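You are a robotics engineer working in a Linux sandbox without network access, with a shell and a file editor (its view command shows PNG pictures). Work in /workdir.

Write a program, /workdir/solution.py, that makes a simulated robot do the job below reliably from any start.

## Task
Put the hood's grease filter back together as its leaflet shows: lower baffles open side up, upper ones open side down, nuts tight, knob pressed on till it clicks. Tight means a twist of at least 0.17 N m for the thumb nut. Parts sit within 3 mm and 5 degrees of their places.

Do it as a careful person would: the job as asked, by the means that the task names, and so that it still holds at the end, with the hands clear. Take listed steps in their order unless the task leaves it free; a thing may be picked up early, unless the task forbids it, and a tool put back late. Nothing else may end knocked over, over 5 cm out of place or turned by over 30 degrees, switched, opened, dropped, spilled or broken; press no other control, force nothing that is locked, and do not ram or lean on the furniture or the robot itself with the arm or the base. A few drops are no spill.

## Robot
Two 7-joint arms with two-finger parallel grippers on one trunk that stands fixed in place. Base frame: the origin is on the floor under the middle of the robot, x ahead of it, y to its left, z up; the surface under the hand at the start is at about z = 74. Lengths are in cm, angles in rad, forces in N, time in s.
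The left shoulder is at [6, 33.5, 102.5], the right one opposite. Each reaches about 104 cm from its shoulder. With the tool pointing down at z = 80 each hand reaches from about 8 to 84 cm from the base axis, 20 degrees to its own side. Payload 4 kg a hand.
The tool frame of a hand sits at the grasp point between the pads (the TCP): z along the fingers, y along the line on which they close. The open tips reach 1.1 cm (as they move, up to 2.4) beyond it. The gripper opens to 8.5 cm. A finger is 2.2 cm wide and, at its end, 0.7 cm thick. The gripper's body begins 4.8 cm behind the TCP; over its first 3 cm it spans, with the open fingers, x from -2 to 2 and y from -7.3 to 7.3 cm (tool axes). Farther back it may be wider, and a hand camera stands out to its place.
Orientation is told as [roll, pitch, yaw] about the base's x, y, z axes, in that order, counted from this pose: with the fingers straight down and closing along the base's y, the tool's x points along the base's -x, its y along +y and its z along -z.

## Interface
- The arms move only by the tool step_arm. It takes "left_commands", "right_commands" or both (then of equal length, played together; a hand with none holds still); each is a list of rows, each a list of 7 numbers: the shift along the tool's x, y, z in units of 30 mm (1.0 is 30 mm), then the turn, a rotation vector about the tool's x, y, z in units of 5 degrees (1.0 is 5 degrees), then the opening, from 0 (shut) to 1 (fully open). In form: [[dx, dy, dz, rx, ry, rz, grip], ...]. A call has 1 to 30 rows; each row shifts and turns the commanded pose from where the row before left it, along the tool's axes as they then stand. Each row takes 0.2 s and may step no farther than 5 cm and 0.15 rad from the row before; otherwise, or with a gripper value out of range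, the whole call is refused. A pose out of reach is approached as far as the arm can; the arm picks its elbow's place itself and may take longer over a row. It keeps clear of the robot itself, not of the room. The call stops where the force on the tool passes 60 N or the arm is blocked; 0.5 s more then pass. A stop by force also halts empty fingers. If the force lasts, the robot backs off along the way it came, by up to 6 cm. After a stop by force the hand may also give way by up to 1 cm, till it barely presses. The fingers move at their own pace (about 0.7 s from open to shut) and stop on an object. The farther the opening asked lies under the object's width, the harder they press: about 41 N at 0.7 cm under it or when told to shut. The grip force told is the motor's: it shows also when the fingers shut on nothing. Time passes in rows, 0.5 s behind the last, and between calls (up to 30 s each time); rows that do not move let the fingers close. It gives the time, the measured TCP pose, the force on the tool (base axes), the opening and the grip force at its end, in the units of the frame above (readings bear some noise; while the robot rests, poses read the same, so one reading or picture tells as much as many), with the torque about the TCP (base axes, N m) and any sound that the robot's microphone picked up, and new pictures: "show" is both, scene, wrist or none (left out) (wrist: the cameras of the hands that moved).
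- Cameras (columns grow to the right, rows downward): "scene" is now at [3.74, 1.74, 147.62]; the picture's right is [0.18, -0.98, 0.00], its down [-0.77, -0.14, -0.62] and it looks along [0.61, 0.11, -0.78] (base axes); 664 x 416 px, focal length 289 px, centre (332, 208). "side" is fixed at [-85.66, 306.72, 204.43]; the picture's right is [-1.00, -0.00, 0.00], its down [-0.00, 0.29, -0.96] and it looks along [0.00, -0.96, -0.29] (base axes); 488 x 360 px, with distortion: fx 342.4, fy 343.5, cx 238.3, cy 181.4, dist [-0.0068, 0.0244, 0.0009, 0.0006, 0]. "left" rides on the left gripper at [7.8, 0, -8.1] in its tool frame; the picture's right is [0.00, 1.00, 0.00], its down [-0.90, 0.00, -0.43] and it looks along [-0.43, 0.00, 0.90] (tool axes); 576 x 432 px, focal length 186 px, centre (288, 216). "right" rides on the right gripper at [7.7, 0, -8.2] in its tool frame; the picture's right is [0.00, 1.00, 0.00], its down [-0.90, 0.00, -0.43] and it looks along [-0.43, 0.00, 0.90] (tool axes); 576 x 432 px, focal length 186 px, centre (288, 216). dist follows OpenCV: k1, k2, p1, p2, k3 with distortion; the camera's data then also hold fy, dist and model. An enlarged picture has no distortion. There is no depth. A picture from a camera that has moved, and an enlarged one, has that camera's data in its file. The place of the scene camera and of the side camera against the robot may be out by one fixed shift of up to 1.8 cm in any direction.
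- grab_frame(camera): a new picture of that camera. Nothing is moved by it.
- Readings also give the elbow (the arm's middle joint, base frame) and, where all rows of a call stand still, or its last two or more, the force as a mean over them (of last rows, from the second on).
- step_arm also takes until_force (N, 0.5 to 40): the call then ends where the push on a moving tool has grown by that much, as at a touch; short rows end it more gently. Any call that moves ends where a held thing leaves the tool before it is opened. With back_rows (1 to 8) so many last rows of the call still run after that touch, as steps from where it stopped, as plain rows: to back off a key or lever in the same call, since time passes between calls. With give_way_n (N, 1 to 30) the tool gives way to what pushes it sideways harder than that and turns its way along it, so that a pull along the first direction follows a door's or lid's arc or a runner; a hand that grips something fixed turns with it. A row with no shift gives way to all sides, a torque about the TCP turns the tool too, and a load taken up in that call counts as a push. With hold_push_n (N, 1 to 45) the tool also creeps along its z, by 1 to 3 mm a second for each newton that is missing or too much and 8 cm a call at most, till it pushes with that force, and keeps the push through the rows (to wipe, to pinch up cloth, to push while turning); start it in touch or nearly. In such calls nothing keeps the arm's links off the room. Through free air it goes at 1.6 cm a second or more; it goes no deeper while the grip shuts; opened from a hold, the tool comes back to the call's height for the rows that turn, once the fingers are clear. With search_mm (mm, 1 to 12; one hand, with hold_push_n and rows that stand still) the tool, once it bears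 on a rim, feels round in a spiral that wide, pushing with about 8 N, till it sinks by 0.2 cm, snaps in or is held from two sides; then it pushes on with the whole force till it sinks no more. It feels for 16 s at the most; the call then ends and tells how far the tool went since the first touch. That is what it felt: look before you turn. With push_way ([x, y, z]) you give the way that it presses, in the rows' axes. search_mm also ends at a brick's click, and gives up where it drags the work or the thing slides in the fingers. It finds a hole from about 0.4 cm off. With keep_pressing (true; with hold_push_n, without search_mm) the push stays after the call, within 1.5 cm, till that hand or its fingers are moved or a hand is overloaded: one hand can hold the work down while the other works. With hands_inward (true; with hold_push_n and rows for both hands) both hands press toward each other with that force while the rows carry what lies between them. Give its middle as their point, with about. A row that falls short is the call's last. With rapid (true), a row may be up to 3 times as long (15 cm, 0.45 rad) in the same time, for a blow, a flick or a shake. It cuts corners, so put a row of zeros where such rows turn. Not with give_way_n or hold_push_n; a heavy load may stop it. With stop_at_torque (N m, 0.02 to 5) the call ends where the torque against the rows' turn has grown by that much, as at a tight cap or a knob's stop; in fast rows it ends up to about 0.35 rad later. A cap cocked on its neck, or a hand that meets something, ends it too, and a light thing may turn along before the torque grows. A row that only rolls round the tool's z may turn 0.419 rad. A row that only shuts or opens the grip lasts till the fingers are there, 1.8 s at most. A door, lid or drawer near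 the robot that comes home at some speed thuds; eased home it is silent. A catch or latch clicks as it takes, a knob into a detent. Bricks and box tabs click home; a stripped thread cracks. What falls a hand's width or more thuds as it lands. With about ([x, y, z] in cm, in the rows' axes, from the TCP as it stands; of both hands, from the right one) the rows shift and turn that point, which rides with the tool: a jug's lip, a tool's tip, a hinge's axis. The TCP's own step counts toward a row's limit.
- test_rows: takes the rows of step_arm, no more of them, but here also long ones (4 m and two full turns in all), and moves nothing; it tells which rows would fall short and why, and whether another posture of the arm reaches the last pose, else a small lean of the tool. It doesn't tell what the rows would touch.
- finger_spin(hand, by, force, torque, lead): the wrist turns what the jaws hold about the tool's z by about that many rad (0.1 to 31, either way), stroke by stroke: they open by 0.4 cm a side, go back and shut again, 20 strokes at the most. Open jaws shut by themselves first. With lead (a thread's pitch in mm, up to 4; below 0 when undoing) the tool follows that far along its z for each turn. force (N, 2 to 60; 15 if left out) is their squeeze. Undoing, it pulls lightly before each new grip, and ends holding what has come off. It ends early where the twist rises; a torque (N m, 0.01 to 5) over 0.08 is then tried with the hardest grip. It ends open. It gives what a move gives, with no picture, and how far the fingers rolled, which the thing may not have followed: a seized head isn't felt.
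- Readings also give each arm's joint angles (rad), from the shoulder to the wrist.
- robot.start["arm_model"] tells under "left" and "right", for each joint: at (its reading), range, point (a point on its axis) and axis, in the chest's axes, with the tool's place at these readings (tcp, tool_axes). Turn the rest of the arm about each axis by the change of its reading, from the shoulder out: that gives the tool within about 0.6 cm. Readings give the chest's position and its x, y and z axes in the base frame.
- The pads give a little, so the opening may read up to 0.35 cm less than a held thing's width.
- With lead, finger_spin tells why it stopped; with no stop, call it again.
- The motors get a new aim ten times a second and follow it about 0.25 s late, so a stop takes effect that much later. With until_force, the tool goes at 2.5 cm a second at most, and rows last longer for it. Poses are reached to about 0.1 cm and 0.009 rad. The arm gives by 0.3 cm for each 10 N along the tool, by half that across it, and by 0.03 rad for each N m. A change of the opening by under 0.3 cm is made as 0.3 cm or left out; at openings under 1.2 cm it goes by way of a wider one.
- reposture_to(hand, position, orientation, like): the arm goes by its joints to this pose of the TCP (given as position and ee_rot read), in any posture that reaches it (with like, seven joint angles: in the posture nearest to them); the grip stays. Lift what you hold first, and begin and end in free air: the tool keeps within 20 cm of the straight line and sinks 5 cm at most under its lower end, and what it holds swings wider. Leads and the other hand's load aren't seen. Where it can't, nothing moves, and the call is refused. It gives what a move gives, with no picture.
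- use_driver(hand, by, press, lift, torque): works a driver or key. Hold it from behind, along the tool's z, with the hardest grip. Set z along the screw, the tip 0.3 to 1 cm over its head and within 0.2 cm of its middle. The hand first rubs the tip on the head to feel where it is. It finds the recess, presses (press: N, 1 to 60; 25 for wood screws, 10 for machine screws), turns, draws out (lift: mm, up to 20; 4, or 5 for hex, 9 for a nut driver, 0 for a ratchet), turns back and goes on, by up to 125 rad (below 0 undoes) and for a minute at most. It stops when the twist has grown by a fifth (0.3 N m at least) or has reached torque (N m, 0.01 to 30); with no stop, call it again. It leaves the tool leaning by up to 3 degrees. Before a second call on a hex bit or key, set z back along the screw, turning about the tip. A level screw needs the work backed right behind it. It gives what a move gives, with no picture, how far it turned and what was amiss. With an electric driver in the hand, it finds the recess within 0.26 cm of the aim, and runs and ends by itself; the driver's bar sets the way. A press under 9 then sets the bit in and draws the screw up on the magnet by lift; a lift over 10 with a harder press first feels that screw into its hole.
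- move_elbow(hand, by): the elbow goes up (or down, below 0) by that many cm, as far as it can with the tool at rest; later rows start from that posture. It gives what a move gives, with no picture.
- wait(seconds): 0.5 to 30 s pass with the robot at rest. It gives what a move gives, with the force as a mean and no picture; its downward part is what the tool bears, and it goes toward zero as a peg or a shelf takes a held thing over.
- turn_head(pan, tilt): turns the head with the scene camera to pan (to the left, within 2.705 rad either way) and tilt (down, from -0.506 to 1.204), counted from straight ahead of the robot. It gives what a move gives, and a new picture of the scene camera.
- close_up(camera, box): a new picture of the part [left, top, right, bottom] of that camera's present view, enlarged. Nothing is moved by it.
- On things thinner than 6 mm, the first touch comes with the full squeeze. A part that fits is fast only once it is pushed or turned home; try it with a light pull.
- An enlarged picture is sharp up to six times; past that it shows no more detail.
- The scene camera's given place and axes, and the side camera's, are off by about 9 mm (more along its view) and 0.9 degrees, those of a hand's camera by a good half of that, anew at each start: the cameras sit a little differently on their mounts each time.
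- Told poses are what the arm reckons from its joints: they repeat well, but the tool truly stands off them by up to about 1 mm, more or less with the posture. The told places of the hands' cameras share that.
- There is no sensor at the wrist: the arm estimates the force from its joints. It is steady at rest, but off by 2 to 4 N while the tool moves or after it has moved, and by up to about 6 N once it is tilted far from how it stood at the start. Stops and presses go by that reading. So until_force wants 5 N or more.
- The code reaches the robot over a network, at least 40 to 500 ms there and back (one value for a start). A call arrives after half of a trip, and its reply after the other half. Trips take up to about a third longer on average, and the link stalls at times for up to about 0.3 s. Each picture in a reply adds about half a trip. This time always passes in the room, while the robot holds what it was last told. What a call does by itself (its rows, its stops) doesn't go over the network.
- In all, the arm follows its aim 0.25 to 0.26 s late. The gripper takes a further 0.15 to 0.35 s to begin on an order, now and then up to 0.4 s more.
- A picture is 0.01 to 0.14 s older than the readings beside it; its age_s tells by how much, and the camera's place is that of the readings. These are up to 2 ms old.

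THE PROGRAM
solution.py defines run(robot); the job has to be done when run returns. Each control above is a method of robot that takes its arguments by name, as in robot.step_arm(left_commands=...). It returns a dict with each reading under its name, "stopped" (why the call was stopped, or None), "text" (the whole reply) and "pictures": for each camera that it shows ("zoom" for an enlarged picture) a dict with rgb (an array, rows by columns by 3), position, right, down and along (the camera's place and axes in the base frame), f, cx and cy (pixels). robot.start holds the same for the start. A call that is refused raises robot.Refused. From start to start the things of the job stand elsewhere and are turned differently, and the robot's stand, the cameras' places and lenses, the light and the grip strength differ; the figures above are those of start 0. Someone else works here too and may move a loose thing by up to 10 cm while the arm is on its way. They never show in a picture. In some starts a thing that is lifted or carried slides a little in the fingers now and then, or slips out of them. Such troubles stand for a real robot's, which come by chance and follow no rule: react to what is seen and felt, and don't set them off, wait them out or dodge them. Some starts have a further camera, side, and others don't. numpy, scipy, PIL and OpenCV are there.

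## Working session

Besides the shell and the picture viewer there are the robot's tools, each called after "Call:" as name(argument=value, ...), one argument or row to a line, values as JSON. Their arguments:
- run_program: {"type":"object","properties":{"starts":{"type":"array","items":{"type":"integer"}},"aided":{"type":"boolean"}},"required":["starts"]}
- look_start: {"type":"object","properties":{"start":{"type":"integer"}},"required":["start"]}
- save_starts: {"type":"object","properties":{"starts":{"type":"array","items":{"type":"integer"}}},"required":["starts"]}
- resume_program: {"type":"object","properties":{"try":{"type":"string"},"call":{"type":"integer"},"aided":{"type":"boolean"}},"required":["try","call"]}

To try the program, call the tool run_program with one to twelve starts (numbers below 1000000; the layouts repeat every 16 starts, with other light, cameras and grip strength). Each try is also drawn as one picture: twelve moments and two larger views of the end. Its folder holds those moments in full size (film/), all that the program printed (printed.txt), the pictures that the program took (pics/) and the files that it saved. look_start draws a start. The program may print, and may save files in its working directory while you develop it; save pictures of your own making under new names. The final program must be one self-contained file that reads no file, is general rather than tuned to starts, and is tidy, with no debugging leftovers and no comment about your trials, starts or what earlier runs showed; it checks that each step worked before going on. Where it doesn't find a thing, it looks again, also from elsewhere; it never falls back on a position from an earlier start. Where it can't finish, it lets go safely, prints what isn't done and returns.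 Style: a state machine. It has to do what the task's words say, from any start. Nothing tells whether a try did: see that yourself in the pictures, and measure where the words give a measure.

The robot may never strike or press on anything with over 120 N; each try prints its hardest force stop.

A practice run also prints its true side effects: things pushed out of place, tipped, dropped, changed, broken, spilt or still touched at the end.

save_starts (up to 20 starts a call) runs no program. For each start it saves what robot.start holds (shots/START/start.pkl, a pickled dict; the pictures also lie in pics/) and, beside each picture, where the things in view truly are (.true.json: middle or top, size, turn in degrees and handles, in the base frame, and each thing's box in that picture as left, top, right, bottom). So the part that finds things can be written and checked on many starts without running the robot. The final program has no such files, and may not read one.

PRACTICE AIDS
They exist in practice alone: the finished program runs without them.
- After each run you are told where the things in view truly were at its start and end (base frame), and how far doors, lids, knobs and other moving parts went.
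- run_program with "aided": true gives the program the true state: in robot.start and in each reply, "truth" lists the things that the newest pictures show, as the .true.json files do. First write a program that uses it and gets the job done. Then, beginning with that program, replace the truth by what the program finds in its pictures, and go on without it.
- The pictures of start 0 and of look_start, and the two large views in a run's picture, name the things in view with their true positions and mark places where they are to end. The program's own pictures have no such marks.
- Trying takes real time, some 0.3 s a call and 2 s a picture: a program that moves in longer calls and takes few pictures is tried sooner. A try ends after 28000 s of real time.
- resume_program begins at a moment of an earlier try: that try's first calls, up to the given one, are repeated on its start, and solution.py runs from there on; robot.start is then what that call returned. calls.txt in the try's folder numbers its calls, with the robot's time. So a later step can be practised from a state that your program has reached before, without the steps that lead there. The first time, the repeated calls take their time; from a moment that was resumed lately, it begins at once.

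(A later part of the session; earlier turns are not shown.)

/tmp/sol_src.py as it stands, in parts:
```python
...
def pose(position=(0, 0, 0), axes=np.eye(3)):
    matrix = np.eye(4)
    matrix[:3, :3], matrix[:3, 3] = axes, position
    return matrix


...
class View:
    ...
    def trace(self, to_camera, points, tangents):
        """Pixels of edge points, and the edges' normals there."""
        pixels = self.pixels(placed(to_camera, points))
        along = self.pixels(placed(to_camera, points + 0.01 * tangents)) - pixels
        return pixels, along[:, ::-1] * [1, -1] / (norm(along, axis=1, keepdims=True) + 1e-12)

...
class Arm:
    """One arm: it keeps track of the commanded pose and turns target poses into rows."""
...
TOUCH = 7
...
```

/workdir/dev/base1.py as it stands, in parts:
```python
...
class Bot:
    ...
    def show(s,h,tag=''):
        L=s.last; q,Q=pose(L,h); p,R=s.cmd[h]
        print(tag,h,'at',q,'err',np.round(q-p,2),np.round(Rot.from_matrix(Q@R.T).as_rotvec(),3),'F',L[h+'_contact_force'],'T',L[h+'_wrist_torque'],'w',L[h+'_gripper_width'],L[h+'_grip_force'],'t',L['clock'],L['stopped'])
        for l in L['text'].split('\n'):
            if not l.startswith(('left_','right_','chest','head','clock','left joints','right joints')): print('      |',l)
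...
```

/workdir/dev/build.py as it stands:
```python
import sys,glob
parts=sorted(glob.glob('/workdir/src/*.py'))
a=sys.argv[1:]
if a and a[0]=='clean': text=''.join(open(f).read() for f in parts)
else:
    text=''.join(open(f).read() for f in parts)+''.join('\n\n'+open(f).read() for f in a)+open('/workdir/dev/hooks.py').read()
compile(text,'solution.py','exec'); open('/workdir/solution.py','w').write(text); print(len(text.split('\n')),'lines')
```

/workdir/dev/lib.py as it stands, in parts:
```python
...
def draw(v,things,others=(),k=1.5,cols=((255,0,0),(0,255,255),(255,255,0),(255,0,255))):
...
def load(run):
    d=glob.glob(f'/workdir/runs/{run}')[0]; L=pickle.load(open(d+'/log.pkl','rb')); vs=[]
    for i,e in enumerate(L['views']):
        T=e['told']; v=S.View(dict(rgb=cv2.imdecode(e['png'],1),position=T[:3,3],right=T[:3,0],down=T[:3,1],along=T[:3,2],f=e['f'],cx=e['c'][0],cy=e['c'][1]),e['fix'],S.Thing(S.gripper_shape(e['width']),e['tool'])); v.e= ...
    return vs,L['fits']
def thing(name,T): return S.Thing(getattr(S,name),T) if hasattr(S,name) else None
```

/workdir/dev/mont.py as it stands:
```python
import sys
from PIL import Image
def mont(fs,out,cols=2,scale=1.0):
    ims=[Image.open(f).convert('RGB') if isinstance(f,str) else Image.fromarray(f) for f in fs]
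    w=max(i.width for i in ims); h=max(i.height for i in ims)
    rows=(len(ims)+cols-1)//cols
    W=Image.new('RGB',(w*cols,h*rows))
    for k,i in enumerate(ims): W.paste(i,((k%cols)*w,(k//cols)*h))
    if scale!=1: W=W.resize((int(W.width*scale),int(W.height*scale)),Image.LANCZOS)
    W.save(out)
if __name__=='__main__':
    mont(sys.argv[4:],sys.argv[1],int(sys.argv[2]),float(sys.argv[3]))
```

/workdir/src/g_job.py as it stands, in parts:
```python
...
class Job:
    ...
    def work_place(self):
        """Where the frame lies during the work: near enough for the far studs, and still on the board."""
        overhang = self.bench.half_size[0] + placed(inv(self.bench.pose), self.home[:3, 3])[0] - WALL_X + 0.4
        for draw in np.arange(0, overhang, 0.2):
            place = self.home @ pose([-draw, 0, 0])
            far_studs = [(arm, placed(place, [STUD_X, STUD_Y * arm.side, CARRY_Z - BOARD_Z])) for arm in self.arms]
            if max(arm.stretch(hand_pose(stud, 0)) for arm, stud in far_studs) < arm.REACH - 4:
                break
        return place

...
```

```bash
cd /workdir && wc -l src/*.py && python3 - <<'E'
p='src/g_job.py'; s=open(p).read()
s=s.replace("far_studs) < arm.REACH - 4","far_studs) < Arm.REACH - 4")
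open(p,'w').write(s)
E
python3 dev/build.py; cut -c1-180 runs/011_start3/trace.txt | head -70
```

```text
  175 src/a_geometry.py
   68 src/b_parts.py
  162 src/c_vision.py
  196 src/d_survey.py
  172 src/e_arm.py
   92 src/f_grips.py
  430 src/g_job.py
 1295 total
1344 lines
state prepare
  [1] t=2.1 l move_e n=0 {'by': 15} p=[51.27, 17.93, 102.87] r=[0.0, 0.0, 0.002] F=[0.1, -0.9, 0.9] w=8.53 g=0.2 ey=28.69 j7=2.805 left hand out of reach, approached as far as the 
  [2] t=4.8 r move_e n=0 {'by': 15} p=[46.76, -27.69, 103.14] r=[0.002, 0.0, 0.001] F=[1.7, 0.1, -0.1] w=8.53 g=0.1 ey=-36.8 j7=2.861 right hand out of reach, approached as far as 
  [3] t=8.2 r step_a n=14  p=[41.01, -32.18, 104.76] r=[0.002, 0.0, -1.513] F=[1.7, 0.9, 1.2] w=8.53 g=0.1 ey=-34.71 j7=1.569 
  [4] t=11.6 r step_a n=14  p=[34.98, -36.99, 106.43] r=[0.0, 0.002, 3.14] F=[0.6, 0.3, -0.9] w=8.53 g=0.1 ey=-33.19 j7=0.147 
  [5] t=15.4 l step_a n=16  p=[55.07, 8.01, 101.9] r=[-0.134, 0.021, 1.732] F=[0.7, 0.8, -1.8] w=8.53 g=0.1 ey=19.82 j7=1.025 
  [6] t=19.3 l step_a n=16  p=[58.18, -0.03, 101.04] r=[0.0, 0.248, 3.14] F=[0.8, 0.1, -1.1] w=8.53 g=0.0 ey=11.48 j7=-0.379 
    fit#0 v0 FRAME q=0.78 at [70.102, 1.362, 75.2, 0.0, 0.0, 0.004] d=[-1.898, 1.362, 0.0, 0.0, 0.0, 0.004]
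  [8] t=22.1 l step_a n=7  p=[59.46, 1.36, 88.72] r=[0.0, 0.401, -3.141] F=[0.8, -0.3, -2.0] w=8.53 g=0.1 ey=8.38 j7=-0.34 
  [10] t=26.6 l step_a n=18  p=[63.57, -1.64, 91.19] r=[0.0, 0.101, -1.845] F=[-1.0, -0.7, 0.6] w=8.53 g=0.1 ey=7.0 j7=-1.656 
  [12] t=30.3 l step_a n=14  p=[65.85, 4.96, 90.44] r=[0.108, 0.073, 2.988] F=[0.8, -0.2, -1.2] w=8.53 g=0.0 ey=14.29 j7=0.019 
  [13] t=33.7 l step_a n=14  p=[67.68, 10.19, 89.74] r=[0.0, 0.304, 1.838] F=[-0.3, -0.9, 0.2] w=8.53 g=0.1 ey=23.42 j7=1.302 
  [15] t=38.0 l step_a n=17  p=[65.58, 1.3, 91.76] r=[-0.002, 0.002, -3.142] F=[-0.3, -0.9, 0.7] w=8.53 g=0.1 ey=11.91 j7=-0.326 
    fit#1 v1 FRAME q=0.80 at [70.07, 1.455, 75.56, -0.008, 0.002, 0.0] d=[-0.031, 0.093, 0.36, -0.008, 0.002, -0.004]
    fit#2 v2 FRAME q=0.81 at [70.472, 1.267, 75.706, -0.003, -0.008, 0.002] d=[0.37, -0.097, 0.506, -0.003, -0.008, -0.002]
    fit#3 v3 FRAME q=0.80 at [70.307, 1.863, 75.576, -0.001, 0.007, 0.001] d=[0.207, 0.5, 0.376, -0.001, 0.007, -0.003]
    fit#4 v4 FRAME q=0.82 at [70.219, 1.459, 75.685, -0.008, -0.001, 0.004] d=[0.117, 0.096, 0.485, -0.008, -0.001, -0.0]
  [17] t=45.2 l step_a n=16  p=[35.22, 37.0, 106.42] r=[-0.002, 0.002, -3.142] F=[0.4, 0.0, 0.9] w=8.53 g=0.0 ey=35.09 j7=0.082 
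  [18] t=49.4 r step_a n=18  p=[59.82, 1.58, 88.77] r=[0.0, 0.403, 3.138] F=[-1.5, 0.2, -0.3] w=8.53 g=0.1 ey=-17.4 j7=-1.044 
  [20] t=53.9 r step_a n=18  p=[62.33, 3.16, 91.35] r=[0.002, 0.098, 1.842] F=[-0.7, 1.1, 0.2] w=8.53 g=0.0 ey=-12.42 j7=-1.911 
  [22] t=57.7 r step_a n=14  p=[65.42, -2.81, 90.55] r=[-0.113, 0.077, -2.99] F=[-1.6, 0.3, -0.2] w=8.53 g=0.0 ey=-23.99 j7=-0.405 
  [23] t=61.1 r step_a n=14  p=[67.82, -7.42, 89.84] r=[-0.004, 0.304, -1.847] F=[0.7, 1.3, -0.7] w=8.53 g=0.2 ey=-33.81 j7=0.784 
  [25] t=65.4 r step_a n=17  p=[64.65, 0.76, 91.87] r=[0.0, -0.002, 3.142] F=[-0.1, -1.4, -0.4] w=8.53 g=0.1 ey=-17.51 j7=-0.602 
    fit#5 v5 FRAME q=0.77 at [70.567, 1.335, 76.192, 0.001, 0.002, 0.008] d=[0.101, -0.199, 0.975, 0.001, 0.002, 0.008]
    fit#6 v6 FRAME q=0.77 at [70.267, 1.089, 76.124, 0.001, -0.004, 0.007] d=[-0.199, -0.446, 0.908, 0.001, -0.003, 0.007]
    fit#7 v7 FRAME q=0.80 at [70.656, 1.833, 76.163, 0.002, 0.0, 0.008] d=[0.19, 0.298, 0.946, 0.002, 0.001, 0.008]
    fit#8 v8 FRAME q=0.80 at [70.967, 1.379, 76.037, 0.005, -0.001, 0.007] d=[0.502, -0.155, 0.82, 0.005, -0.001, 0.007]
    fit#9 v5 KNOB_PIN q=0.52 at [70.393, -10.016, 77.414, 0.001, 0.001, 0.001] d=[0.012, 0.007, 0.0, 0.0, 0.0, 0.0]
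    fit#10 v6 KNOB_PIN q=0.55 at [70.376, -10.025, 77.414, 0.001, 0.001, 0.001] d=[-0.005, -0.003, 0.0, 0.0, 0.0, 0.0]
    fit#11 v7 KNOB_PIN q=0.51 at [70.374, -10.026, 77.414, 0.001, 0.001, 0.001] d=[-0.007, -0.003, 0.0, 0.0, 0.0, 0.0]
    fit#12 v8 KNOB_PIN q=0.58 at [70.415, -10.023, 77.414, 0.001, 0.001, 0.001] d=[0.034, -0.0, 0.0, 0.0, 0.0, 0.0]
    fit#13 v5 KNOB_PIN q=0.30 at [70.356, 13.189, 77.427, 0.001, 0.001, 0.001] d=[0.003, 0.012, 0.0, 0.0, 0.0, 0.0]
    fit#14 v6 KNOB_PIN q=0.00 at [70.353, 13.177, 77.427, 0.001, 0.001, 0.001] d=[0.0, 0.0, 0.0, 0.0, 0.0, 0.0]
    fit#15 v7 KNOB_PIN q=0.30 at [70.365, 13.18, 77.427, 0.001, 0.001, 0.001] d=[0.012, 0.003, 0.0, 0.0, 0.0, 0.0]
    fit#16 v8 KNOB_PIN q=0.48 at [70.365, 13.189, 77.427, 0.001, 0.001, 0.001] d=[0.012, 0.012, 0.0, 0.0, 0.0, 0.0]
state survey
  [27] t=70.8 r step_a n=12  p=[63.63, -26.5, 103.59] r=[-0.003, 0.252, -3.14] F=[-2.6, 2.0, -1.2] w=8.53 g=0.0 ey=-35.11 j7=-0.272 
  [29] t=73.7 r step_a n=10  p=[43.18, -20.49, 103.6] r=[0.004, 0.051, 3.14] F=[2.6, 1.7, -1.0] w=8.53 g=0.1 ey=-33.5 j7=-0.436 
  [31] t=76.3 r step_a n=7  p=[34.88, -37.07, 106.38] r=[-0.005, 0.002, -3.138] F=[-1.8, 1.0, -0.5] w=8.53 g=0.1 ey=-33.12 j7=0.162 
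  [32] t=80.1 l step_a n=12  p=[63.91, 29.68, 103.48] r=[0.002, 0.249, 3.142] F=[0.7, -0.6, -1.0] w=8.53 g=0.1 ey=22.79 j7=0.264 
  [34] t=82.9 l step_a n=10  p=[43.33, 23.67, 103.57] r=[-0.003, 0.051, -3.142] F=[0.3, 0.0, -0.6] w=8.53 g=0.1 ey=26.41 j7=-0.077 
    fit#17 v9 LOWER q=0.71 at [69.582, -33.399, 75.201, -0.001, 0.0, 0.006] d=[-0.418, -0.149, 0.001, -0.001, 0.0, 0.006]
    fit#18 v9 UPPER q=0.92 at [69.82, -33.316, 75.203, -0.0, 0.0, 0.003] d=[-0.18, -0.066, 0.003, -0.0, 0.0, 0.003]
    fit#19 v9 LOWER q=0.74 at [69.618, -21.621, 75.206, 0.001, 0.0, -0.0] d=[-0.382, -0.121, 0.006, 0.001, 0.0, -0.0]
    fit#20 v9 UPPER q=0.98 at [69.837, -21.672, 75.206, 0.001, -0.0, 0.002] d=[-0.163, -0.172, 0.006, 0.001, -0.0, 0.002]
    fit#21 v11 LOWER q=0.96 at [69.917, 19.063, 75.193, 0.001, -0.0, 0.003] d=[-0.083, 0.063, -0.007, 0.001, -0.0, 0.003]
    fit#22 v11 UPPER q=0.83 at [70.09, 19.13, 75.171, -0.0, 0.0, -0.009] d=[0.09, 0.13, -0.029, -0.0, 0.0, -0.009]
    fit#23 v9 LOWER q=0.64 at [70.059, -15.692, 75.219, 0.001, -0.0, -0.008] d=[-0.191, -0.192, 0.019, 0.001, -0.0, -0.008]
    fit#24 v9 UPPER q=0.85 at [69.858, -15.832, 75.207, 0.0, 0.0, -0.001] d=[-0.392, -0.332, 0.007, 0.0, 0.0, -0.001]
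    fit#25 v9 LOWER q=0.81 at [69.602, -27.531, 75.206, -0.0, -0.0, 0.019] d=[-0.398, -0.031, 0.006, -0.0, -0.0, 0.019]
    fit#26 v9 UPPER q=0.95 at [69.847, -27.433, 75.231, 0.0, -0.0, 0.008] d=[-0.153, 0.067, 0.031, 0.0, -0.0, 0.008]
    fit#27 v11 LOWER q=0.90 at [69.901, 35.778, 75.194, 0.001, 0.0, -0.004] d=[-0.349, -0.222, -0.006, 0.001, 0.0, -0.004]
    fit#28 v11 UPPER q=0.83 at [69.678, 35.717, 75.176, 0.001, 0.0, 0.001] d=[-0.572, -0.283, -0.024, 0.001, 0.0, 0.001]
    fit#29 v11 LOWER q=0.96 at [60.522, 44.723, 75.177, -0.0, -0.0, 0.418] d=[-0.093, -0.262, -0.023, -0.0, -0.0, -0.001]
    fit#30 v11 UPPER q=0.76 at [60.433, 44.594, 75.165, -0.0, -0.0, 0.41] d=[-0.227, -0.344, -0.035, -0.0, -0.0, -0.009]
    fit#31 v11 UPPER q=0.85 at [60.344, 45.144, 74.033, -0.0, 0.0, 0.418] d=[-0.084, 0.195, 0.033, -0.0, 0.0, -0.001]
    fit#32 v11 LOWER q=0.94 at [69.934, 24.65, 75.215, -0.0, 0.0, 0.005] d=[-0.066, -0.1, 0.015, -0.0, 0.0, 0.005]
    fit#33 v11 UPPER q=0.77 at [70.15, 24.706, 75.212, -0.0, -0.0, 0.002] d=[0.15, -0.044, 0.012, -0.0, -0.0, 0.002]
    fit#34 v11 LOWER q=0.93 at [69.943, 30.247, 75.225, 0.001, 0.0, 0.011] d=[-0.057, -0.253, 0.025, 0.001, 0.0, 0.011]
    fit#35 v11 UPPER q=0.87 at [69.725, 30.154, 75.192, 0.0, 0.0, 0.007] d=[-0.275, -0.346, -0.008, 0.0, 0.0, 0.007]
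    fit#36 v10 BAR q=0.87 at [56.022, -13.355, 75.154, -0.0, -0.001, -1.57] d=[0.097, -0.232, -0.046, 0.0, -0.001, -0.034]
    fit#37 v12 BAR q=0.89 at [56.101, 16.467, 75.145, 0.0, -0.001, 1.571] d=[-0.038, 0.148, -0.055, -0.0, -0.001, 0.035]
state choose
CRASH Traceback (most recent call last):
  File "solution.py", line 1340, in run
    try: _run(_REC)
         ~~~~^^^^^^
  File "solution.py", line 1291, in run
    state = state()
  File "solution.py", line 1041, in choose
```

Call:
run_program(
  starts=[3],
)

```text
start 3: the program ran to its end; ended at 658 s after 417 calls; force stops 0; side effects: gf high3 is still touched; picture: runs/012_start3/film.png
truly, at the start (base frame, cm): filter frame middle [70.5, 1.5, 77.2], turned -90.0 degrees; baffle middle [70.0, 19.0, 75.8], turned -90.0 degrees; baffle middle [70.0, 24.6, 75.8], turned -90.0 degrees; baffle middle [70.0, 30.2, 75.8], turned -90.0 degrees; baffle middle [70.0, 35.8, 75.8], turned -90.0 degrees; baffle middle [60.6, 44.7, 75.8], turned 114.0 degrees; baffle middle [70.0, -16.0, 75.8], turned 90.0 degrees; baffle middle [70.0, -21.8, 75.8], turned 90.0 degrees; baffle middle [70.0, -27.6, 75.8], turned 90.0 degrees; baffle middle [70.0, -33.4, 75.8], turned 90.0 degrees; clamp bar middle [56.2, 16.5, 75.6], turned -90.0 degrees; clamp bar middle [56.2, -13.5, 75.6], turned -90.0 degrees; thumb nut middle [50.8, 8.5, 75.9], turned -90.0 degrees; thumb nut middle [43.6, -4.8, 74.7], turned -29.0 degrees; thumb nut middle [42.8, -0.1, 74.7], turned 74.0 degrees; thumb nut middle [52.4, -15.9, 75.9], turned 78.0 degrees
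truly, at the end (base frame, cm): filter frame middle [60.4, 1.6, 77.2], turned -90.0 degrees; baffle middle [60.4, -6.9, 76.2], turned -91.0 degrees; baffle middle [60.4, 10.0, 76.2], turned -90.0 degrees; baffle middle [60.4, -2.6, 76.2], turned -90.0 degrees; baffle middle [60.3, 1.5, 76.2], turned -90.0 degrees; baffle middle [60.4, 5.7, 76.2], turned 90.0 degrees; baffle middle [60.5, 8.0, 76.8], turned 90.0 degrees; baffle middle [60.5, 3.7, 76.8], turned 90.0 degrees; baffle middle [60.6, 3.7, 78.0], turned 90.0 degrees; baffle middle [60.6, 3.7, 79.2], turned 90.0 degrees; clamp bar middle [42.7, 30.1, 74.4], turned -90.0 degrees; clamp bar middle [43.4, -21.2, 74.4], turned -90.0 degrees; thumb nut middle [43.3, 7.0, 74.7], turned -68.0 degrees; thumb nut middle [43.6, -4.8, 74.7], turned -29.0 degrees; thumb nut middle [42.8, -0.1, 74.7], turned 74.0 degrees; thumb nut middle [52.4, -15.9, 75.9], turned 78.0 degrees
Trouble: the fingers met something on their way down
Trouble: the upper baffle does not go into its seat
Trouble: the upper baffle does not go into its seat
Trouble: the right arm fell short of its aim
real time 948 cpu 101
```

```bash
cd /workdir && cat > dev/tr.sh <<'E'
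#!/bin/bash
# compact trace: tr.sh RUN FROM TO
sed -n "${2:-1},${3:-9999}p" runs/$1/trace.txt | sed -E 's/ step_a//; s/\| ?stopped: .*//; s/the commanded pose.*//; s/stopped in row ([0-9]+) \([a-z ]+\): the force on the tool changed by as much as was asked; /TOUCH\1/; s/ ey=[-0-9.]+ j7=[-0-9.]+//; s/, /,/g; s/until_force/uf/; s/ g=0\.[0-9]//; s/(-?)0\.0([],])/0\2/g' | cut -c1-${W:-170}
E
chmod +x dev/tr.sh; grep -n "^state\|Trouble\|height\|stray" runs/012_start3/trace.txt | tr '\n' ' ' | sed 's/state //g'; echo; dev/tr.sh 012_start3 62 112
```

```text
1:prepare 36:survey 64:choose 65:pick_up 75:set_down 81:choose 82:pick_up 91:Trouble: the fingers met something on their way down 92:recover 95:survey 126:choose 127:pick_up 141:set_down 147:choose 148:pick_up 164:set_down 170:choose 171:draw_frame 183:choose 184:pick_up 197:insert 209:height -0.08 211:check_seat 215:stray 0.09 0.9433962264150944 216:choose 217:pick_up 231:insert 243:height -0.17 245:check_seat 249:stray 0.19 0.9808612440191388 250:choose 251:pick_up 267:insert 280:height 0.02 282:check_seat 286:stray 0.22 0.9613733905579399 287:choose 288:pick_up 301:insert 313:height 0.03 315:check_seat 319:stray 0.21 0.9649122807017544 320:choose 321:pick_up 335:insert 347:height 0.11 349:check_seat 353:stray 0.3 0.9826086956521739 354:choose 355:pick_up 368:insert 381:height 0.23 383:check_seat 387:stray 0.39 0.8701298701298701 388:choose 389:pick_up 402:insert 412:height 0.31 421:height 0.27 427:height 0.34 435:height 0.28 436:Trouble: the upper baffle does not go into its seat 437:recover 441:survey 454:choose 455:pick_up 468:insert 485:height 1.49 499:height 1.35 510:height 1.21 520:height 0.87 521:Trouble: the upper baffle does not go into its seat 522:recover 526:survey 537:choose 538:pick_up 551:insert 555:Trouble: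 the right arm fell short of its aim 
    fit#37 v12 BAR q=0.95 at [56.111,16.43,75.149,0,-0.001,1.571] d=[-0.325,0.128,-0.051,0,-0.001,0.036]
    fit#38 v10 BAR q=0.79 at [56.049,-13.368,75.148,-0.001,0.001,1.569] d=[-0.375,0.188,-0.052,0,0.001,0.033]
state choose
state pick_up
  [36] t=99.0 l n=18  p=[56.13,23.28,88.8] r=[0,0.149,1.569] F=[-0.5,-1.4,-0.4] w=5.04 
    fit#39 v13 BAR q=0.94 at [56.137,16.504,75.15,0,0,1.569] d=[0.074,-0.026,-0.05,0,0,-0.002]
  [38] t=101.6 l n=6  p=[56.18,17.85,82.22] r=[0.002,0.199,1.567] F=[0.4,0.1,0.2] w=3.04 
    fit#40 v14 BAR q=0.95 at [56.178,16.526,75.198,0,0,-1.572] d=[-0.022,0.041,0.048,0,0.001,0.001]
  [40] t=103.3 l n=3  p=[56.16,17.4,79.71] r=[0.002,0.199,1.567] F=[-0.5,0.2,0] w=3.04 
  [41] t=104.7 l n=4 {'uf': 9} p=[56.24,16.99,77.92] r=[0.002,0.199,1.567] F=[-0.2,0,-0.9] w=3.04 
  [42] t=106.0 l n=1  p=[56.24,17.0,77.92] r=[0.002,0.199,1.567] F=[-0.1,-0.1,-0.8] w=1.81 g=22.5 
  [43] t=107.6 l n=5  p=[56.2,16.99,83.28] r=[0.002,0.199,1.567] F=[-0.6,-1.5,-1.9] w=1.81 g=22.9 
  [44] t=110.2 l n=10  p=[42.67,30.48,83.25] r=[0.002,0.199,1.567] F=[0.7,-1.0,-0.9] w=1.81 g=23.7 
state set_down
    fit#41 v15 BAR q=0.93 at [42.659,29.914,80.41,-0.003,-0.001,-1.576] d=[0.092,-0.003,-0.049,0.001,-0.003,-0.001]
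  [46] t=112.0 l n=4  p=[42.7,30.58,77.79] r=[0.002,0.199,1.567] F=[0.1,0.4,-1.3] w=1.81 g=22.6 
  [47] t=113.9 l n=6 {'uf': 7} p=[42.74,30.54,76.73] r=[0,0.199,1.567] F=[-1.1,-0.3,4.4] w=1.81 g=22.7 
  [48] t=115.5 l n=1  p=[42.75,30.56,76.73] r=[0.002,0.199,1.569] F=[-0.6,0.2,-0.1] w=2.25 
  [49] t=116.7 l n=3  p=[42.7,31.22,79.44] r=[0,0.199,1.567] F=[0.8,-0.7,-1.7] w=2.25 
state choose
state pick_up
  [50] t=120.8 l n=17  p=[35.08,37.01,106.37] r=[0.002,0.001,-3.14] F=[-1.2,-1.1,-0.2] w=2.25 
  [51] t=125.0 r n=18  p=[55.89,-20.4,88.91] r=[0.002,0.148,-1.576] F=[-1.2,1.0,-0.8] w=5.04 
    fit#42 v16 BAR q=0.98 at [56.071,-13.359,75.203,0,0,1.571] d=[0.01,-0.022,0.003,0,0,0.002]
  [53] t=127.7 r n=6  p=[56.0,-14.83,82.4] r=[0,0.197,-1.576] F=[0.3,1.4,-0.5] w=3.13 
    fit#43 v17 BAR q=0.92 at [56.048,-13.409,75.185,0,0,1.571] d=[-0.051,0.022,-0.018,0,0,0]
  [55] t=129.4 r n=3  p=[56.02,-14.33,79.74] r=[0.001,0.197,-1.576] F=[1.1,1.8,-0.6] w=3.13 
  [56] t=130.4 r n=2  p=[56.04,-14.23,79.75] r=[-0.002,0.206,-1.567] F=[0.7,2.8,-1.1] w=3.13 
  [57] t=132.3 r n=4 {'uf': 9} p=[56.12,-14.02,78.53] r=[0.009,0.202,-1.569] F=[-0.9,1.9,0.3] w=3.13 TOUCH4
Trouble: the fingers met something on their way down
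state recover
  [58] t=133.5 r n=1  p=[56.02,-14.03,78.51] r=[0,0.201,-1.571] F=[-0.3,1.6,1.5] w=3.67 
  [59] t=134.8 r n=3  p=[56.02,-14.81,82.46] r=[0,0.201,-1.571] F=[-0.7,0.7,-0.8] w=3.72 
state survey
  [60] t=135.6 r n=1  p=[56.1,-14.77,84.36] r=[0,0.201,-1.571] F=[0.9,1.4,-0.6] w=3.72 
  [61] t=140.0 r n=19  p=[66.75,-25.86,103.38] r=[0.002,0.244,-3.142] F=[-0.1,0.3,-2.6] w=8.53 
  [63] t=142.8 r n=10  p=[46.18,-19.98,103.68] r=[0.004,0.042,-3.14] F=[2.2,2.1,-2.6] w=8.53 
  [65] t=145.3 r n=7  p=[35.24,-36.93,106.58] r=[-0.002,-0.005,-3.135] F=[1.9,-0.2,0.3] w=8.53 
  [66] t=148.6 l n=13  p=[66.58,29.96,103.53] r=[0,0.25,3.14] F=[0.2,-0.5,-1.3] w=8.48 
  [68] t=151.4 l n=10  p=[46.07,23.95,103.61] r=[0.004,0.054,-3.14] F=[-0.3,-0.7,-1.1] w=8.48 
    fit#44 v18 LOWER q=0.69 at [69.858,-33.404,75.23,-0.001,0,0.003] d=[-0.142,-0.154,0.03,-0.001,0,0.003]
    fit#45 v18 UPPER q=0.96 at [69.874,-33.308,75.205,0,0,0.002] d=[-0.126,-0.058,0.005,0,0,0.002]
    fit#46 v18 LOWER q=0.71 at [70.055,-21.658,75.22,0.001,0,0.006] d=[-0.195,-0.158,0.02,0.001,0,0.006]
    fit#47 v18 UPPER q=0.90 at [69.863,-21.672,75.211,0.001,0,0.004] d=[-0.387,-0.172,0.011,0.001,0,0.004]
    fit#48 v18 LOWER q=0.75 at [69.865,-27.488,75.247,0,0,-0.006] d=[-0.135,0.012,0.047,0,0,-0.006]
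    fit#49 v18 UPPER q=0.88 at [69.86,-27.464,75.22,0,0,-0.003] d=[-0.14,0.036,0.02,0,0,-0.003]
    fit#50 v20 LOWER q=0.95 at [69.889,19.073,75.201,0.001,0,0] d=[-0.111,0.073,0.001,0.001,0,0]
    fit#51 v20 UPPER q=0.87 at [69.812,19.125,75.154,0,0,0.002] d=[-0.188,0.125,-0.046,0,0,0.002]
    fit#52 v20 LOWER q=0.91 at [69.924,24.628,75.217,0,0,-0.005] d=[-0.076,-0.122,0.017,0,0,-0.005]
    fit#53 v20 UPPER q=0.79 at [69.803,24.684,75.161,0,0,-0.006] d=[-0.197,-0.066,-0.039,0,0,-0.006]
    fit#54 v20 LOWER q=0.98 at [69.891,30.218,75.2,0,0,-0.002] d=[-0.109,-0.282,0,0,0,-0.002]
```

View /workdir/runs/012_start3/film.png

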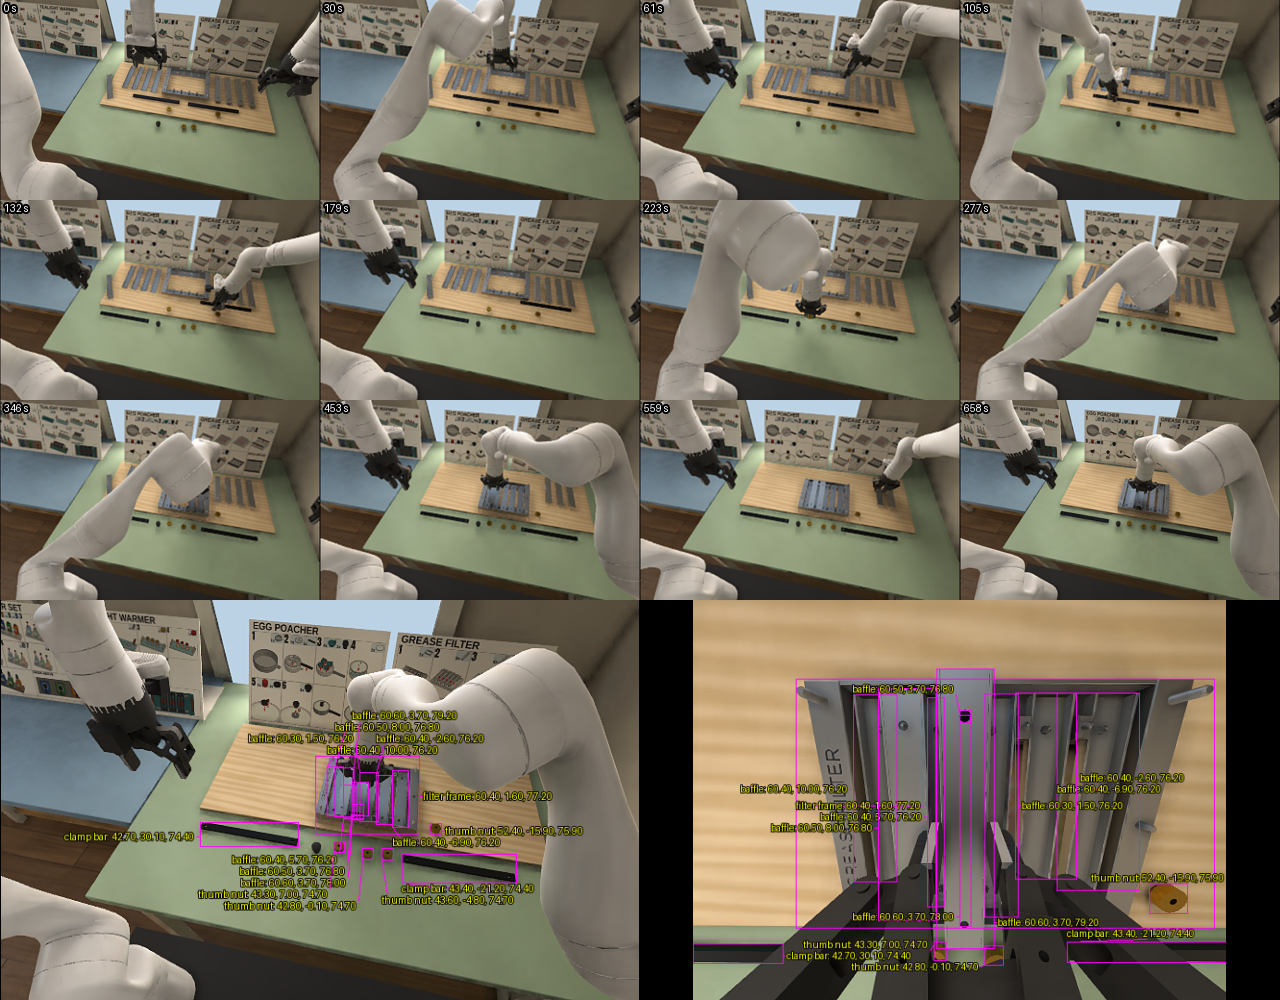

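```bash
cd /workdir && dev/tr.sh 012_start3 127 140; dev/tr.sh 012_start3 171 216;  dev/tr.sh 012_start3 335 353; dev/tr.sh 012_start3 368 412; sed -n 55,58p runs/012_start3/calls.txt; grep "^  \[5[5-8]\]" runs/012_start3/trace.txt
```

```text
state pick_up
  [70] t=168.4 l n=6  p=[35.14,36.9,106.34] r=[0.002,0.002,3.14] F=[-0.8,-0.5,-0.3] w=8.48 
  [71] t=172.6 r n=18  p=[58.26,-26.45,88.82] r=[-0.011,0.15,-1.586] F=[0.7,3.0,-2.1] w=5.04 
    fit#68 v22 BAR q=0.98 at [58.365,-19.65,75.217,0,0,1.557] d=[0.003,0.008,0.017,0,0,0.003]
  [73] t=178.9 r n=16  p=[35.29,-37.01,106.58] r=[0.004,-0.008,-3.136] F=[1.0,1.8,-0.3] w=5.04 
  [74] t=182.4 l n=11  p=[48.55,6.15,93.58] r=[0.18,0.232,2.243] F=[-0.9,-1.1,-0.2] w=3.09 
  [75] t=185.3 l n=11  p=[58.4,-16.39,82.39] r=[0,0.504,1.557] F=[-0.2,-1.2,-0.7] w=3.09 
    fit#69 v23 BAR q=1.00 at [58.468,-19.68,75.212,0,0,-1.586] d=[0.029,0.103,-0.006,0,0,-0.001]
  [77] t=186.9 l n=3  p=[58.51,-17.67,80.04] r=[0.002,0.504,1.557] F=[-0.4,-0.8,-1.0] w=3.09 
  [78] t=188.0 l n=2  p=[58.51,-17.71,79.95] r=[-0.007,0.494,1.553] F=[-0.2,-0.8,-0.7] w=3.09 
  [79] t=189.4 l n=4 {'uf': 9} p=[58.48,-18.57,78.25] r=[-0.007,0.494,1.553] F=[-0.2,0.4,-1.0] w=3.09 
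  [80] t=191.4 l n=1  p=[58.54,-18.66,78.37] r=[-0.007,0.494,1.553] F=[-0.7,0.7,0.5] w=1.81 g=22.9 
  [81] t=193.0 l n=5  p=[58.42,-18.63,83.58] r=[-0.005,0.494,1.553] F=[0.9,0.3,-2.0] w=1.81 g=23.2 
  [82] t=195.4 l n=9  p=[43.29,-20.11,83.46] r=[-0.002,0.498,1.567] F=[-0.8,0.4,-1.3] w=1.81 g=22.6 
state draw_frame
  [108] t=230.9 l n=2  p=[43.37,7.08,84.38] r=[0.002,0.002,3.142] F=[-0.1,0.2,-1.5] w=3.0 
  [109] t=235.6 l n=20  p=[60.5,4.66,84.87] r=[0,0.352,1.569] F=[-0.2,-0.7,-0.2] w=1.81 
    fit#74 v28 FRAME q=0.79 at [70.48,1.516,75.228,0.001,0,-0.001] d=[0.094,-0.061,0.01,0.001,0,-0.001]
  [111] t=238.0 l n=5  p=[60.6,2.97,80.36] r=[0,0.352,1.569] F=[0.8,-0.4,0] w=1.81 
  [112] t=239.0 l n=2  p=[60.56,2.99,80.49] r=[0,0.352,1.569] F=[0.7,-0.6,-0.2] w=1.81 
  [113] t=240.4 l n=3 {'uf': 9} p=[60.53,2.35,78.75] r=[0.002,0.352,1.567] F=[0.1,-1.7,0] w=1.76 
  [114] t=241.6 l n=1  p=[60.56,2.37,78.76] r=[0.002,0.352,1.571] F=[0.4,-1.5,-0.1] w=0.36 g=19.1 
  [115] t=246.4 l n=21 {'uf': 30} p=[50.49,2.36,78.76] r=[-0.002,0.351,1.569] F=[1.5,-0.1,-0.3] w=0.36 g=19.5 
  [116] t=247.8 l n=1  p=[50.49,2.36,78.76] r=[0,0.349,1.569] F=[0.4,-0.7,-0.5] w=1.81 
  [117] t=249.3 l n=4  p=[50.41,4.64,84.92] r=[0,0.349,1.569] F=[0.7,-0.4,0.1] w=1.81 
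    fit#75 v29 FRAME q=0.78 at [60.396,1.495,75.223,0.001,-0.001,-0.004] d=[-0.025,-0.028,-0.024,0.002,0.001,-0.003]
state choose
state pick_up
  [119] t=254.6 l n=20  p=[63.03,19.06,89.01] r=[-0.002,0.148,3.14] F=[-0.6,-0.2,-1.5] w=5.0 
    fit#76 v30 LOWER q=0.95 at [69.949,19.023,75.25,-0.001,0.001,-0.004] d=[0.059,-0.05,0.05,-0.001,0.001,-0.004]
    fit#77 v30 UPPER q=0.74 at [69.57,19.031,75.126,0,0.001,-0.003] d=[-0.32,-0.042,-0.074,0,0.001,-0.003]
  [121] t=258.5 l n=6  p=[68.59,20.41,82.59] r=[0,0.197,3.14] F=[0.5,0.2,-1.9] w=1.47 
    fit#78 v31 LOWER q=0.96 at [69.995,19.035,75.128,-0.001,0.001,-0.001] d=[0.047,0.013,-0.121,0,0,0.003]
  [123] t=260.5 l n=3  p=[69.27,20.44,79.8] r=[0,0.197,3.14] F=[0.1,0.8,-1.5] w=1.47 
  [124] t=261.6 l n=2  p=[69.14,20.52,79.84] r=[0.002,0.197,3.14] F=[-0.2,0.6,-1.6] w=1.47 
  [125] t=262.6 l n=2  p=[69.13,20.41,79.85] r=[-0.002,0.206,3.14] F=[-0.6,0.3,-1.4] w=1.47 
  [126] t=264.0 l n=4 {'uf': 9} p=[69.49,20.42,78.12] r=[-0.002,0.206,3.14] F=[-0.3,-0.4,-1.6] w=1.47 
  [127] t=265.2 l n=1  p=[69.48,20.4,78.12] r=[-0.002,0.204,3.14] F=[-0.3,-0.5,-1.6] w=0.21 g=17.2 
  [128] t=266.9 l n=5  p=[69.44,20.41,83.46] r=[-0.002,0.206,3.14] F=[-0.6,-0.4,-2.2] w=0.21 g=16.9 
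  [129] t=270.3 l n=14  p=[59.87,-5.54,83.35] r=[-0.002,0.206,3.14] F=[0.3,-0.8,-1.5] w=0.21 g=17.2 
state insert
    fit#79 v32 LOWER q=0.94 at [60.356,-6.945,80.357,0.006,-0.008,-0.001] d=[-0.007,0.009,-0.073,0.004,-0.002,0]
    fit#80 v33 FRAME q=0.81 at [60.383,1.537,75.236,0.002,0,-0.005] d=[-0.013,0.042,0.012,0.001,0.001,-0.001]
  [132] t=273.1 l n=3  p=[59.83,-5.52,80.39] r=[-0.002,0.206,3.14] F=[0.6,0.3,-1.2] w=0.21 g=17.2 
    fit#81 v34 LOWER q=0.97 at [60.368,-6.904,77.399,0.009,-0.011,-0.004] d=[0.052,0.022,0.002,0.003,-0.003,-0.003]
    fit#82 v35 FRAME q=0.79 at [60.432,1.532,75.21,0.003,0.001,-0.006] d=[0.049,-0.005,-0.025,0,0.001,0]
  [135] t=275.7 l n=2  p=[59.9,-5.52,80.18] r=[0,0.197,3.14] F=[0.5,0.4,-0.6] w=0.21 g=16.7 
  [136] t=276.8 l n=2  p=[59.86,-5.41,80.33] r=[0.009,0.199,-3.141] F=[0.4,-0.1,-1.3] w=0.21 g=17.1 
  [137] t=277.8 l n=2  p=[59.91,-5.52,80.29] r=[0.002,0.188,3.142] F=[0.8,-0.8,-1.2] w=0.21 g=17.4 
  [138] t=278.8 l n=2  p=[59.85,-5.44,80.34] r=[0.009,0.199,-3.142] F=[1.1,-0.6,-1.5] w=0.21 g=17.3 
  [139] t=279.8 l n=2  p=[59.91,-5.5,80.21] r=[0.001,0.187,3.131] F=[0.7,-0.2,-0.8] w=0.21 g=17.3 
  [140] t=282.1 l n=8 {'uf': 7} p=[59.94,-5.47,78.5] r=[0.002,0.193,3.133] F=[0,0.7,3.6] w=0.21 g=17.0 
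height -0.08
  [141] t=284.2 l n=1  p=[59.94,-5.48,78.5] r=[0.002,0.193,3.133] F=[0.2,-0.5,0.1] w=1.28 
state check_seat
  [142] t=285.8 l n=5  p=[59.9,-5.53,82.26] r=[0.002,0.193,3.133] F=[0,-0.6,-0.7] w=1.28 
    fit#83 v36 FRAME q=0.76 at [60.393,1.549,75.22,0.001,0.002,-0.005] d=[-0.039,0.017,0.009,-0.002,0.001,0.001]
    fit#84 v37 LOWER q=0.94 at [60.366,-6.902,75.609,0.009,0.005,-0.01] d=[-0.019,-0.033,0.02,0.007,0.004,-0.004]
stray 0.09 0.9433962264150944
state choose
state insert
    fit#116 v64 LOWER q=0.93 at [60.335,5.779,80.464,-0.003,0.011,-0.007] d=[-0.069,0.008,-0.054,-0.001,0.01,0]
    fit#117 v65 FRAME q=0.74 at [60.385,1.541,75.108,0.001,-0.003,-0.003] d=[0.001,0.003,-0.096,0.003,-0.003,0.002]
  [241] t=419.1 l n=4  p=[59.95,5.77,80.34] r=[-0.002,0.216,3.135] F=[0,0.1,-1.2] w=3.0 g=22.8 
    fit#118 v66 LOWER q=0.90 at [60.434,5.755,77.388,0,-0.002,-0.008] d=[0.029,-0.026,0.016,-0.001,0.004,-0.003]
    fit#119 v67 FRAME q=0.71 at [60.405,1.503,75.132,0.003,-0.005,-0.004] d=[0.02,-0.037,0.024,0.002,-0.002,-0.001]
  [244] t=421.4 l n=2  p=[59.95,5.79,80.22] r=[-0.002,0.216,3.135] F=[-0.1,0,-1.3] w=3.0 g=22.2 
  [245] t=422.4 l n=2  p=[59.9,5.72,80.14] r=[-0.012,0.224,3.14] F=[0.2,0.4,-1.2] w=3.0 g=22.8 
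  [246] t=423.5 l n=2  p=[59.97,5.64,80.3] r=[-0.002,0.216,-3.14] F=[0.2,1.0,-1.5] w=3.0 g=22.9 
  [247] t=424.5 l n=2  p=[59.95,5.77,80.1] r=[-0.002,0.216,-3.14] F=[0.1,0.8,-1.2] w=3.0 g=23.1 
  [248] t=425.5 l n=2  p=[59.88,5.68,80.2] r=[-0.013,0.223,3.133] F=[-0.3,0.2,-2.1] w=3.0 g=22.5 
  [249] t=428.0 l n=8 {'uf': 7} p=[59.96,5.66,78.6] r=[-0.009,0.218,3.134] F=[-1.0,-0.6,-0.8] w=3.0 g=22.7 TOUCH8
height 0.11
  [250] t=429.2 l n=1  p=[59.88,5.71,78.6] r=[-0.009,0.222,3.135] F=[-0.6,-0.7,0.2] w=3.53 
state check_seat
  [251] t=430.8 l n=5  p=[59.88,5.67,82.61] r=[-0.009,0.222,3.135] F=[0.4,0.2,-1.8] w=3.53 
    fit#120 v68 FRAME q=0.73 at [60.367,1.446,75.178,0,-0.004,-0.003] d=[-0.037,-0.057,0.046,-0.002,0,0.001]
    fit#121 v69 LOWER q=0.98 at [60.415,5.591,75.676,-0.041,0.005,-0.008] d=[-0.003,-0.111,0.134,-0.043,0.01,-0.005]
stray 0.3 0.9826086956521739
state insert
    fit#125 v72 UPPER q=0.86 at [60.316,7.782,80.384,-0.004,-0.006,-0.005] d=[0.001,0.072,-0.028,-0.001,0,-0.002]
    fit#126 v73 FRAME q=0.71 at [60.3,1.48,75.103,0.002,-0.006,-0.002] d=[-0.068,0.033,-0.075,0.002,-0.001,0.001]
  [267] t=455.5 r n=4  p=[59.74,7.65,80.08] r=[0.004,0.206,-3.136] F=[-0.5,1.5,-1.0] w=3.0 g=23.1 
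  [268] t=456.5 r n=2  p=[59.87,7.74,80.16] r=[-0.005,0.204,3.136] F=[-0.9,2.2,0.8] w=3.0 g=22.1 
    fit#127 v74 UPPER q=0.87 at [60.34,7.822,77.194,0.004,0,-0.008] d=[-0.021,-0.002,-0.019,0,0.004,-0.001]
    fit#128 v75 FRAME q=0.71 at [60.303,1.466,75.111,0.003,-0.006,-0.002] d=[0.003,-0.014,0.008,0.001,-0.001,0]
  [271] t=459.0 r n=2  p=[59.82,7.75,80.05] r=[-0.007,0.213,3.136] F=[0.9,0.8,0.5] w=3.0 g=22.8 
  [272] t=460.0 r n=2  p=[59.86,7.64,80] r=[-0.005,0.204,-3.138] F=[0.6,2.1,-1.1] w=3.0 g=23.3 
  [273] t=461.1 r n=2  p=[59.77,7.67,80.04] r=[-0.007,0.213,-3.138] F=[0.6,2.1,-2.4] w=3.0 g=23.0 
  [274] t=462.1 r n=2  p=[59.81,7.69,80.07] r=[0.001,0.215,3.138] F=[1.3,1.1,-2.2] w=3.0 g=22.6 
  [275] t=463.1 r n=2  p=[59.8,7.67,80.03] r=[-0.007,0.211,-3.138] F=[0.9,1.1,-2.2] w=3.0 g=22.9 
  [276] t=465.3 r n=6 {'uf': 7} p=[59.83,7.73,79.17] r=[-0.007,0.209,-3.136] F=[0.8,1.4,-0.2] w=3.0 g=23.0 TOUCH6
height 0.23
  [277] t=466.5 r n=1  p=[59.83,7.72,79.16] r=[-0.007,0.209,-3.136] F=[1.1,1.5,-0.6] w=3.53 
state check_seat
  [278] t=468.2 r n=5  p=[59.81,7.7,83.19] r=[-0.007,0.209,-3.136] F=[0.2,0.5,-1.9] w=3.53 
    fit#129 v76 FRAME q=0.72 at [60.317,1.479,75.076,0.001,-0.009,-0.002] d=[0.014,0.013,-0.036,-0.002,-0.003,-0.001]
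    fit#130 v77 UPPER q=0.87 at [60.34,7.807,76.302,0.01,0,0.004] d=[0.034,0.045,0.324,0.007,0.006,0.005]
stray 0.39 0.8701298701298701
state choose
state pick_up
  [281] t=470.5 r n=1  p=[59.85,7.64,84.3] r=[-0.007,0.209,-3.136] F=[-0.4,0.1,-0.4] w=3.53 
  [282] t=473.6 r n=12  p=[62.83,-21.65,89.05] r=[0.002,0.15,-3.14] F=[-1.2,-0.8,0] w=5.0 
    fit#131 v78 LOWER q=0.70 at [69.506,-21.682,75.27,0,0.001,0] d=[-0.356,-0.008,0.07,0,0.001,-0.003]
    fit#132 v78 UPPER q=0.84 at [69.889,-21.67,75.235,0,0,0] d=[0.027,0.002,0.035,0,0,-0.004]
  [284] t=476.8 r n=6  p=[68.43,-21.8,82.64] r=[0.002,0.196,3.135] F=[-0.1,1.2,0.7] w=4.33 
    fit#133 v79 UPPER q=0.81 at [69.88,-21.713,75.27,0,0,0.003] d=[-0.009,-0.043,0.035,0,0,0.004]
  [286] t=478.7 r n=3  p=[68.89,-21.82,80.02] r=[0.002,0.196,3.142] F=[-0.5,0.9,0.6] w=4.33 
  [287] t=479.7 r n=2  p=[69.07,-21.71,80.04] r=[0,0.204,-3.14] F=[0.8,0.8,0.1] w=4.33 
  [288] t=481.1 r n=3 {'uf': 9} p=[69.46,-21.72,78.23] r=[-0.002,0.204,-3.14] F=[-1.2,0.8,0] w=4.33 
  [289] t=482.3 r n=1  p=[69.45,-21.72,78.21] r=[0,0.202,-3.14] F=[-0.7,1.2,0.2] w=3.0 g=22.8 
  [290] t=484.0 r n=5  p=[69.42,-21.66,83.53] r=[0,0.204,-3.14] F=[0.3,2.0,-0.9] w=3.0 g=22.6 
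  [291] t=487.2 r n=13  p=[59.82,3.6,83.38] r=[-0.002,0.211,-3.14] F=[0.1,1.0,-1.2] w=3.0 g=22.5 
state insert
    fit#134 v80 UPPER q=0.88 at [60.306,3.663,80.446,0.002,-0.006,0] d=[-0.023,0.056,-0.019,0,0.005,-0.002]
    fit#135 v81 FRAME q=0.71 at [60.313,1.505,75.095,0.003,-0.008,-0.001] d=[-0.004,0.026,0.02,0.002,0.001,0.001]
  [294] t=490.1 r n=4  p=[59.82,3.59,80.1] r=[-0.002,0.218,-3.14] F=[-0.1,0.7,0.5] w=3.0 g=22.7 
    fit#136 v82 UPPER q=0.86 at [60.337,3.686,77.165,0.002,-0.014,0.001] d=[0.011,0.033,-0.005,0,-0.001,0.001]
    fit#137 v83 FRAME q=0.70 at [60.326,1.477,75.101,0.006,-0.006,-0.001] d=[0.013,-0.028,0.006,0.003,0.002,0]
  [297] t=492.7 r n=2  p=[59.89,3.5,80] r=[-0.002,0.218,-3.141] F=[0.6,1.9,-1.0] w=3.0 g=22.4 
  [298] t=493.8 r n=2  p=[59.79,3.43,80.03] r=[-0.009,0.208,3.139] F=[1.7,1.6,-1.4] w=3.0 g=22.4 
  [299] t=494.8 r n=2  p=[59.84,3.47,80.04] r=[-0.009,0.208,3.139] F=[1.2,2.8,-1.6] w=3.0 g=22.8 
  [300] t=496.8 r n=6 {'uf': 7} p=[59.82,3.51,79.21] r=[-0.009,0.208,3.141] F=[2.2,1.0,-1.1] w=3.0 g=22.4 TOUCH6
height 0.31
55 129.4 s step_arm
56 130.4 s step_arm
57 132.3 s step_arm
58 133.5 s step_arm
  [55] t=129.4 r step_a n=3  p=[56.02, -14.33, 79.74] r=[0.001, 0.197, -1.576] F=[1.1, 1.8, -0.6] w=3.13 g=0.1 ey=-34.09 j7=1.138 
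  [56] t=130.4 r step_a n=2  p=[56.04, -14.23, 79.75] r=[-0.002, 0.206, -1.567] F=[0.7, 2.8, -1.1] w=3.13 g=0.1 ey=-34.39 j7=1.15 
  [57] t=132.3 r step_a n=4 {'until_force': 9} p=[56.12, -14.02, 78.53] r=[0.009, 0.202, -1.569] F=[-0.9, 1.9, 0.3] w=3.13 g=0.0 ey=-34.02 j7=1.14 stopped in row 4 (right hand): the force on the tool changed by as much as was asked; the commanded pose now lies on the row's line, as far along as the tool got
  [58] t=133.5 r step_a n=1  p=[56.02, -14.03, 78.51] r=[0.0, 0.201, -1.571] F=[-0.3, 1.6, 1.5] w=3.67 g=0.1 ey=-34.01 j7=1.14 
```

```bash
cd /workdir && cat > dev/show.py <<'E'
# show.py RUN k FIT...   : overlays of logged fits
from lib import *
run=sys.argv[1]; k=float(sys.argv[2]); V,F=load(run); ims=[]
for a in sys.argv[3:]:
    if a[0]=='v': ims.append(cv2.resize(V[int(a[1:])].rgb,None,fx=k,fy=k,interpolation=cv2.INTER_CUBIC)); continue
    f=F[int(a)]; v=V[f['view']]; v.camera=f['camera']
    oth=[t for t in (thing(n,T) for n,T in f['others']) if t]
    im=draw(v,[thing(f['shape'],f['result'])],oth,k=k); cv2.putText(im,f"#{a} v{f['view']} {f['shape']} {f['q']:.2f}",(5,18),0,.6,(0,255,0),2); ims.append(im)
mont(ims,'/workdir/pics/a.png',max(1,int(1750/(576*k))),1)
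E
python3 dev/show.py 012_start3 1.35 v35 82 v75 128
```

```text
(no output)
```

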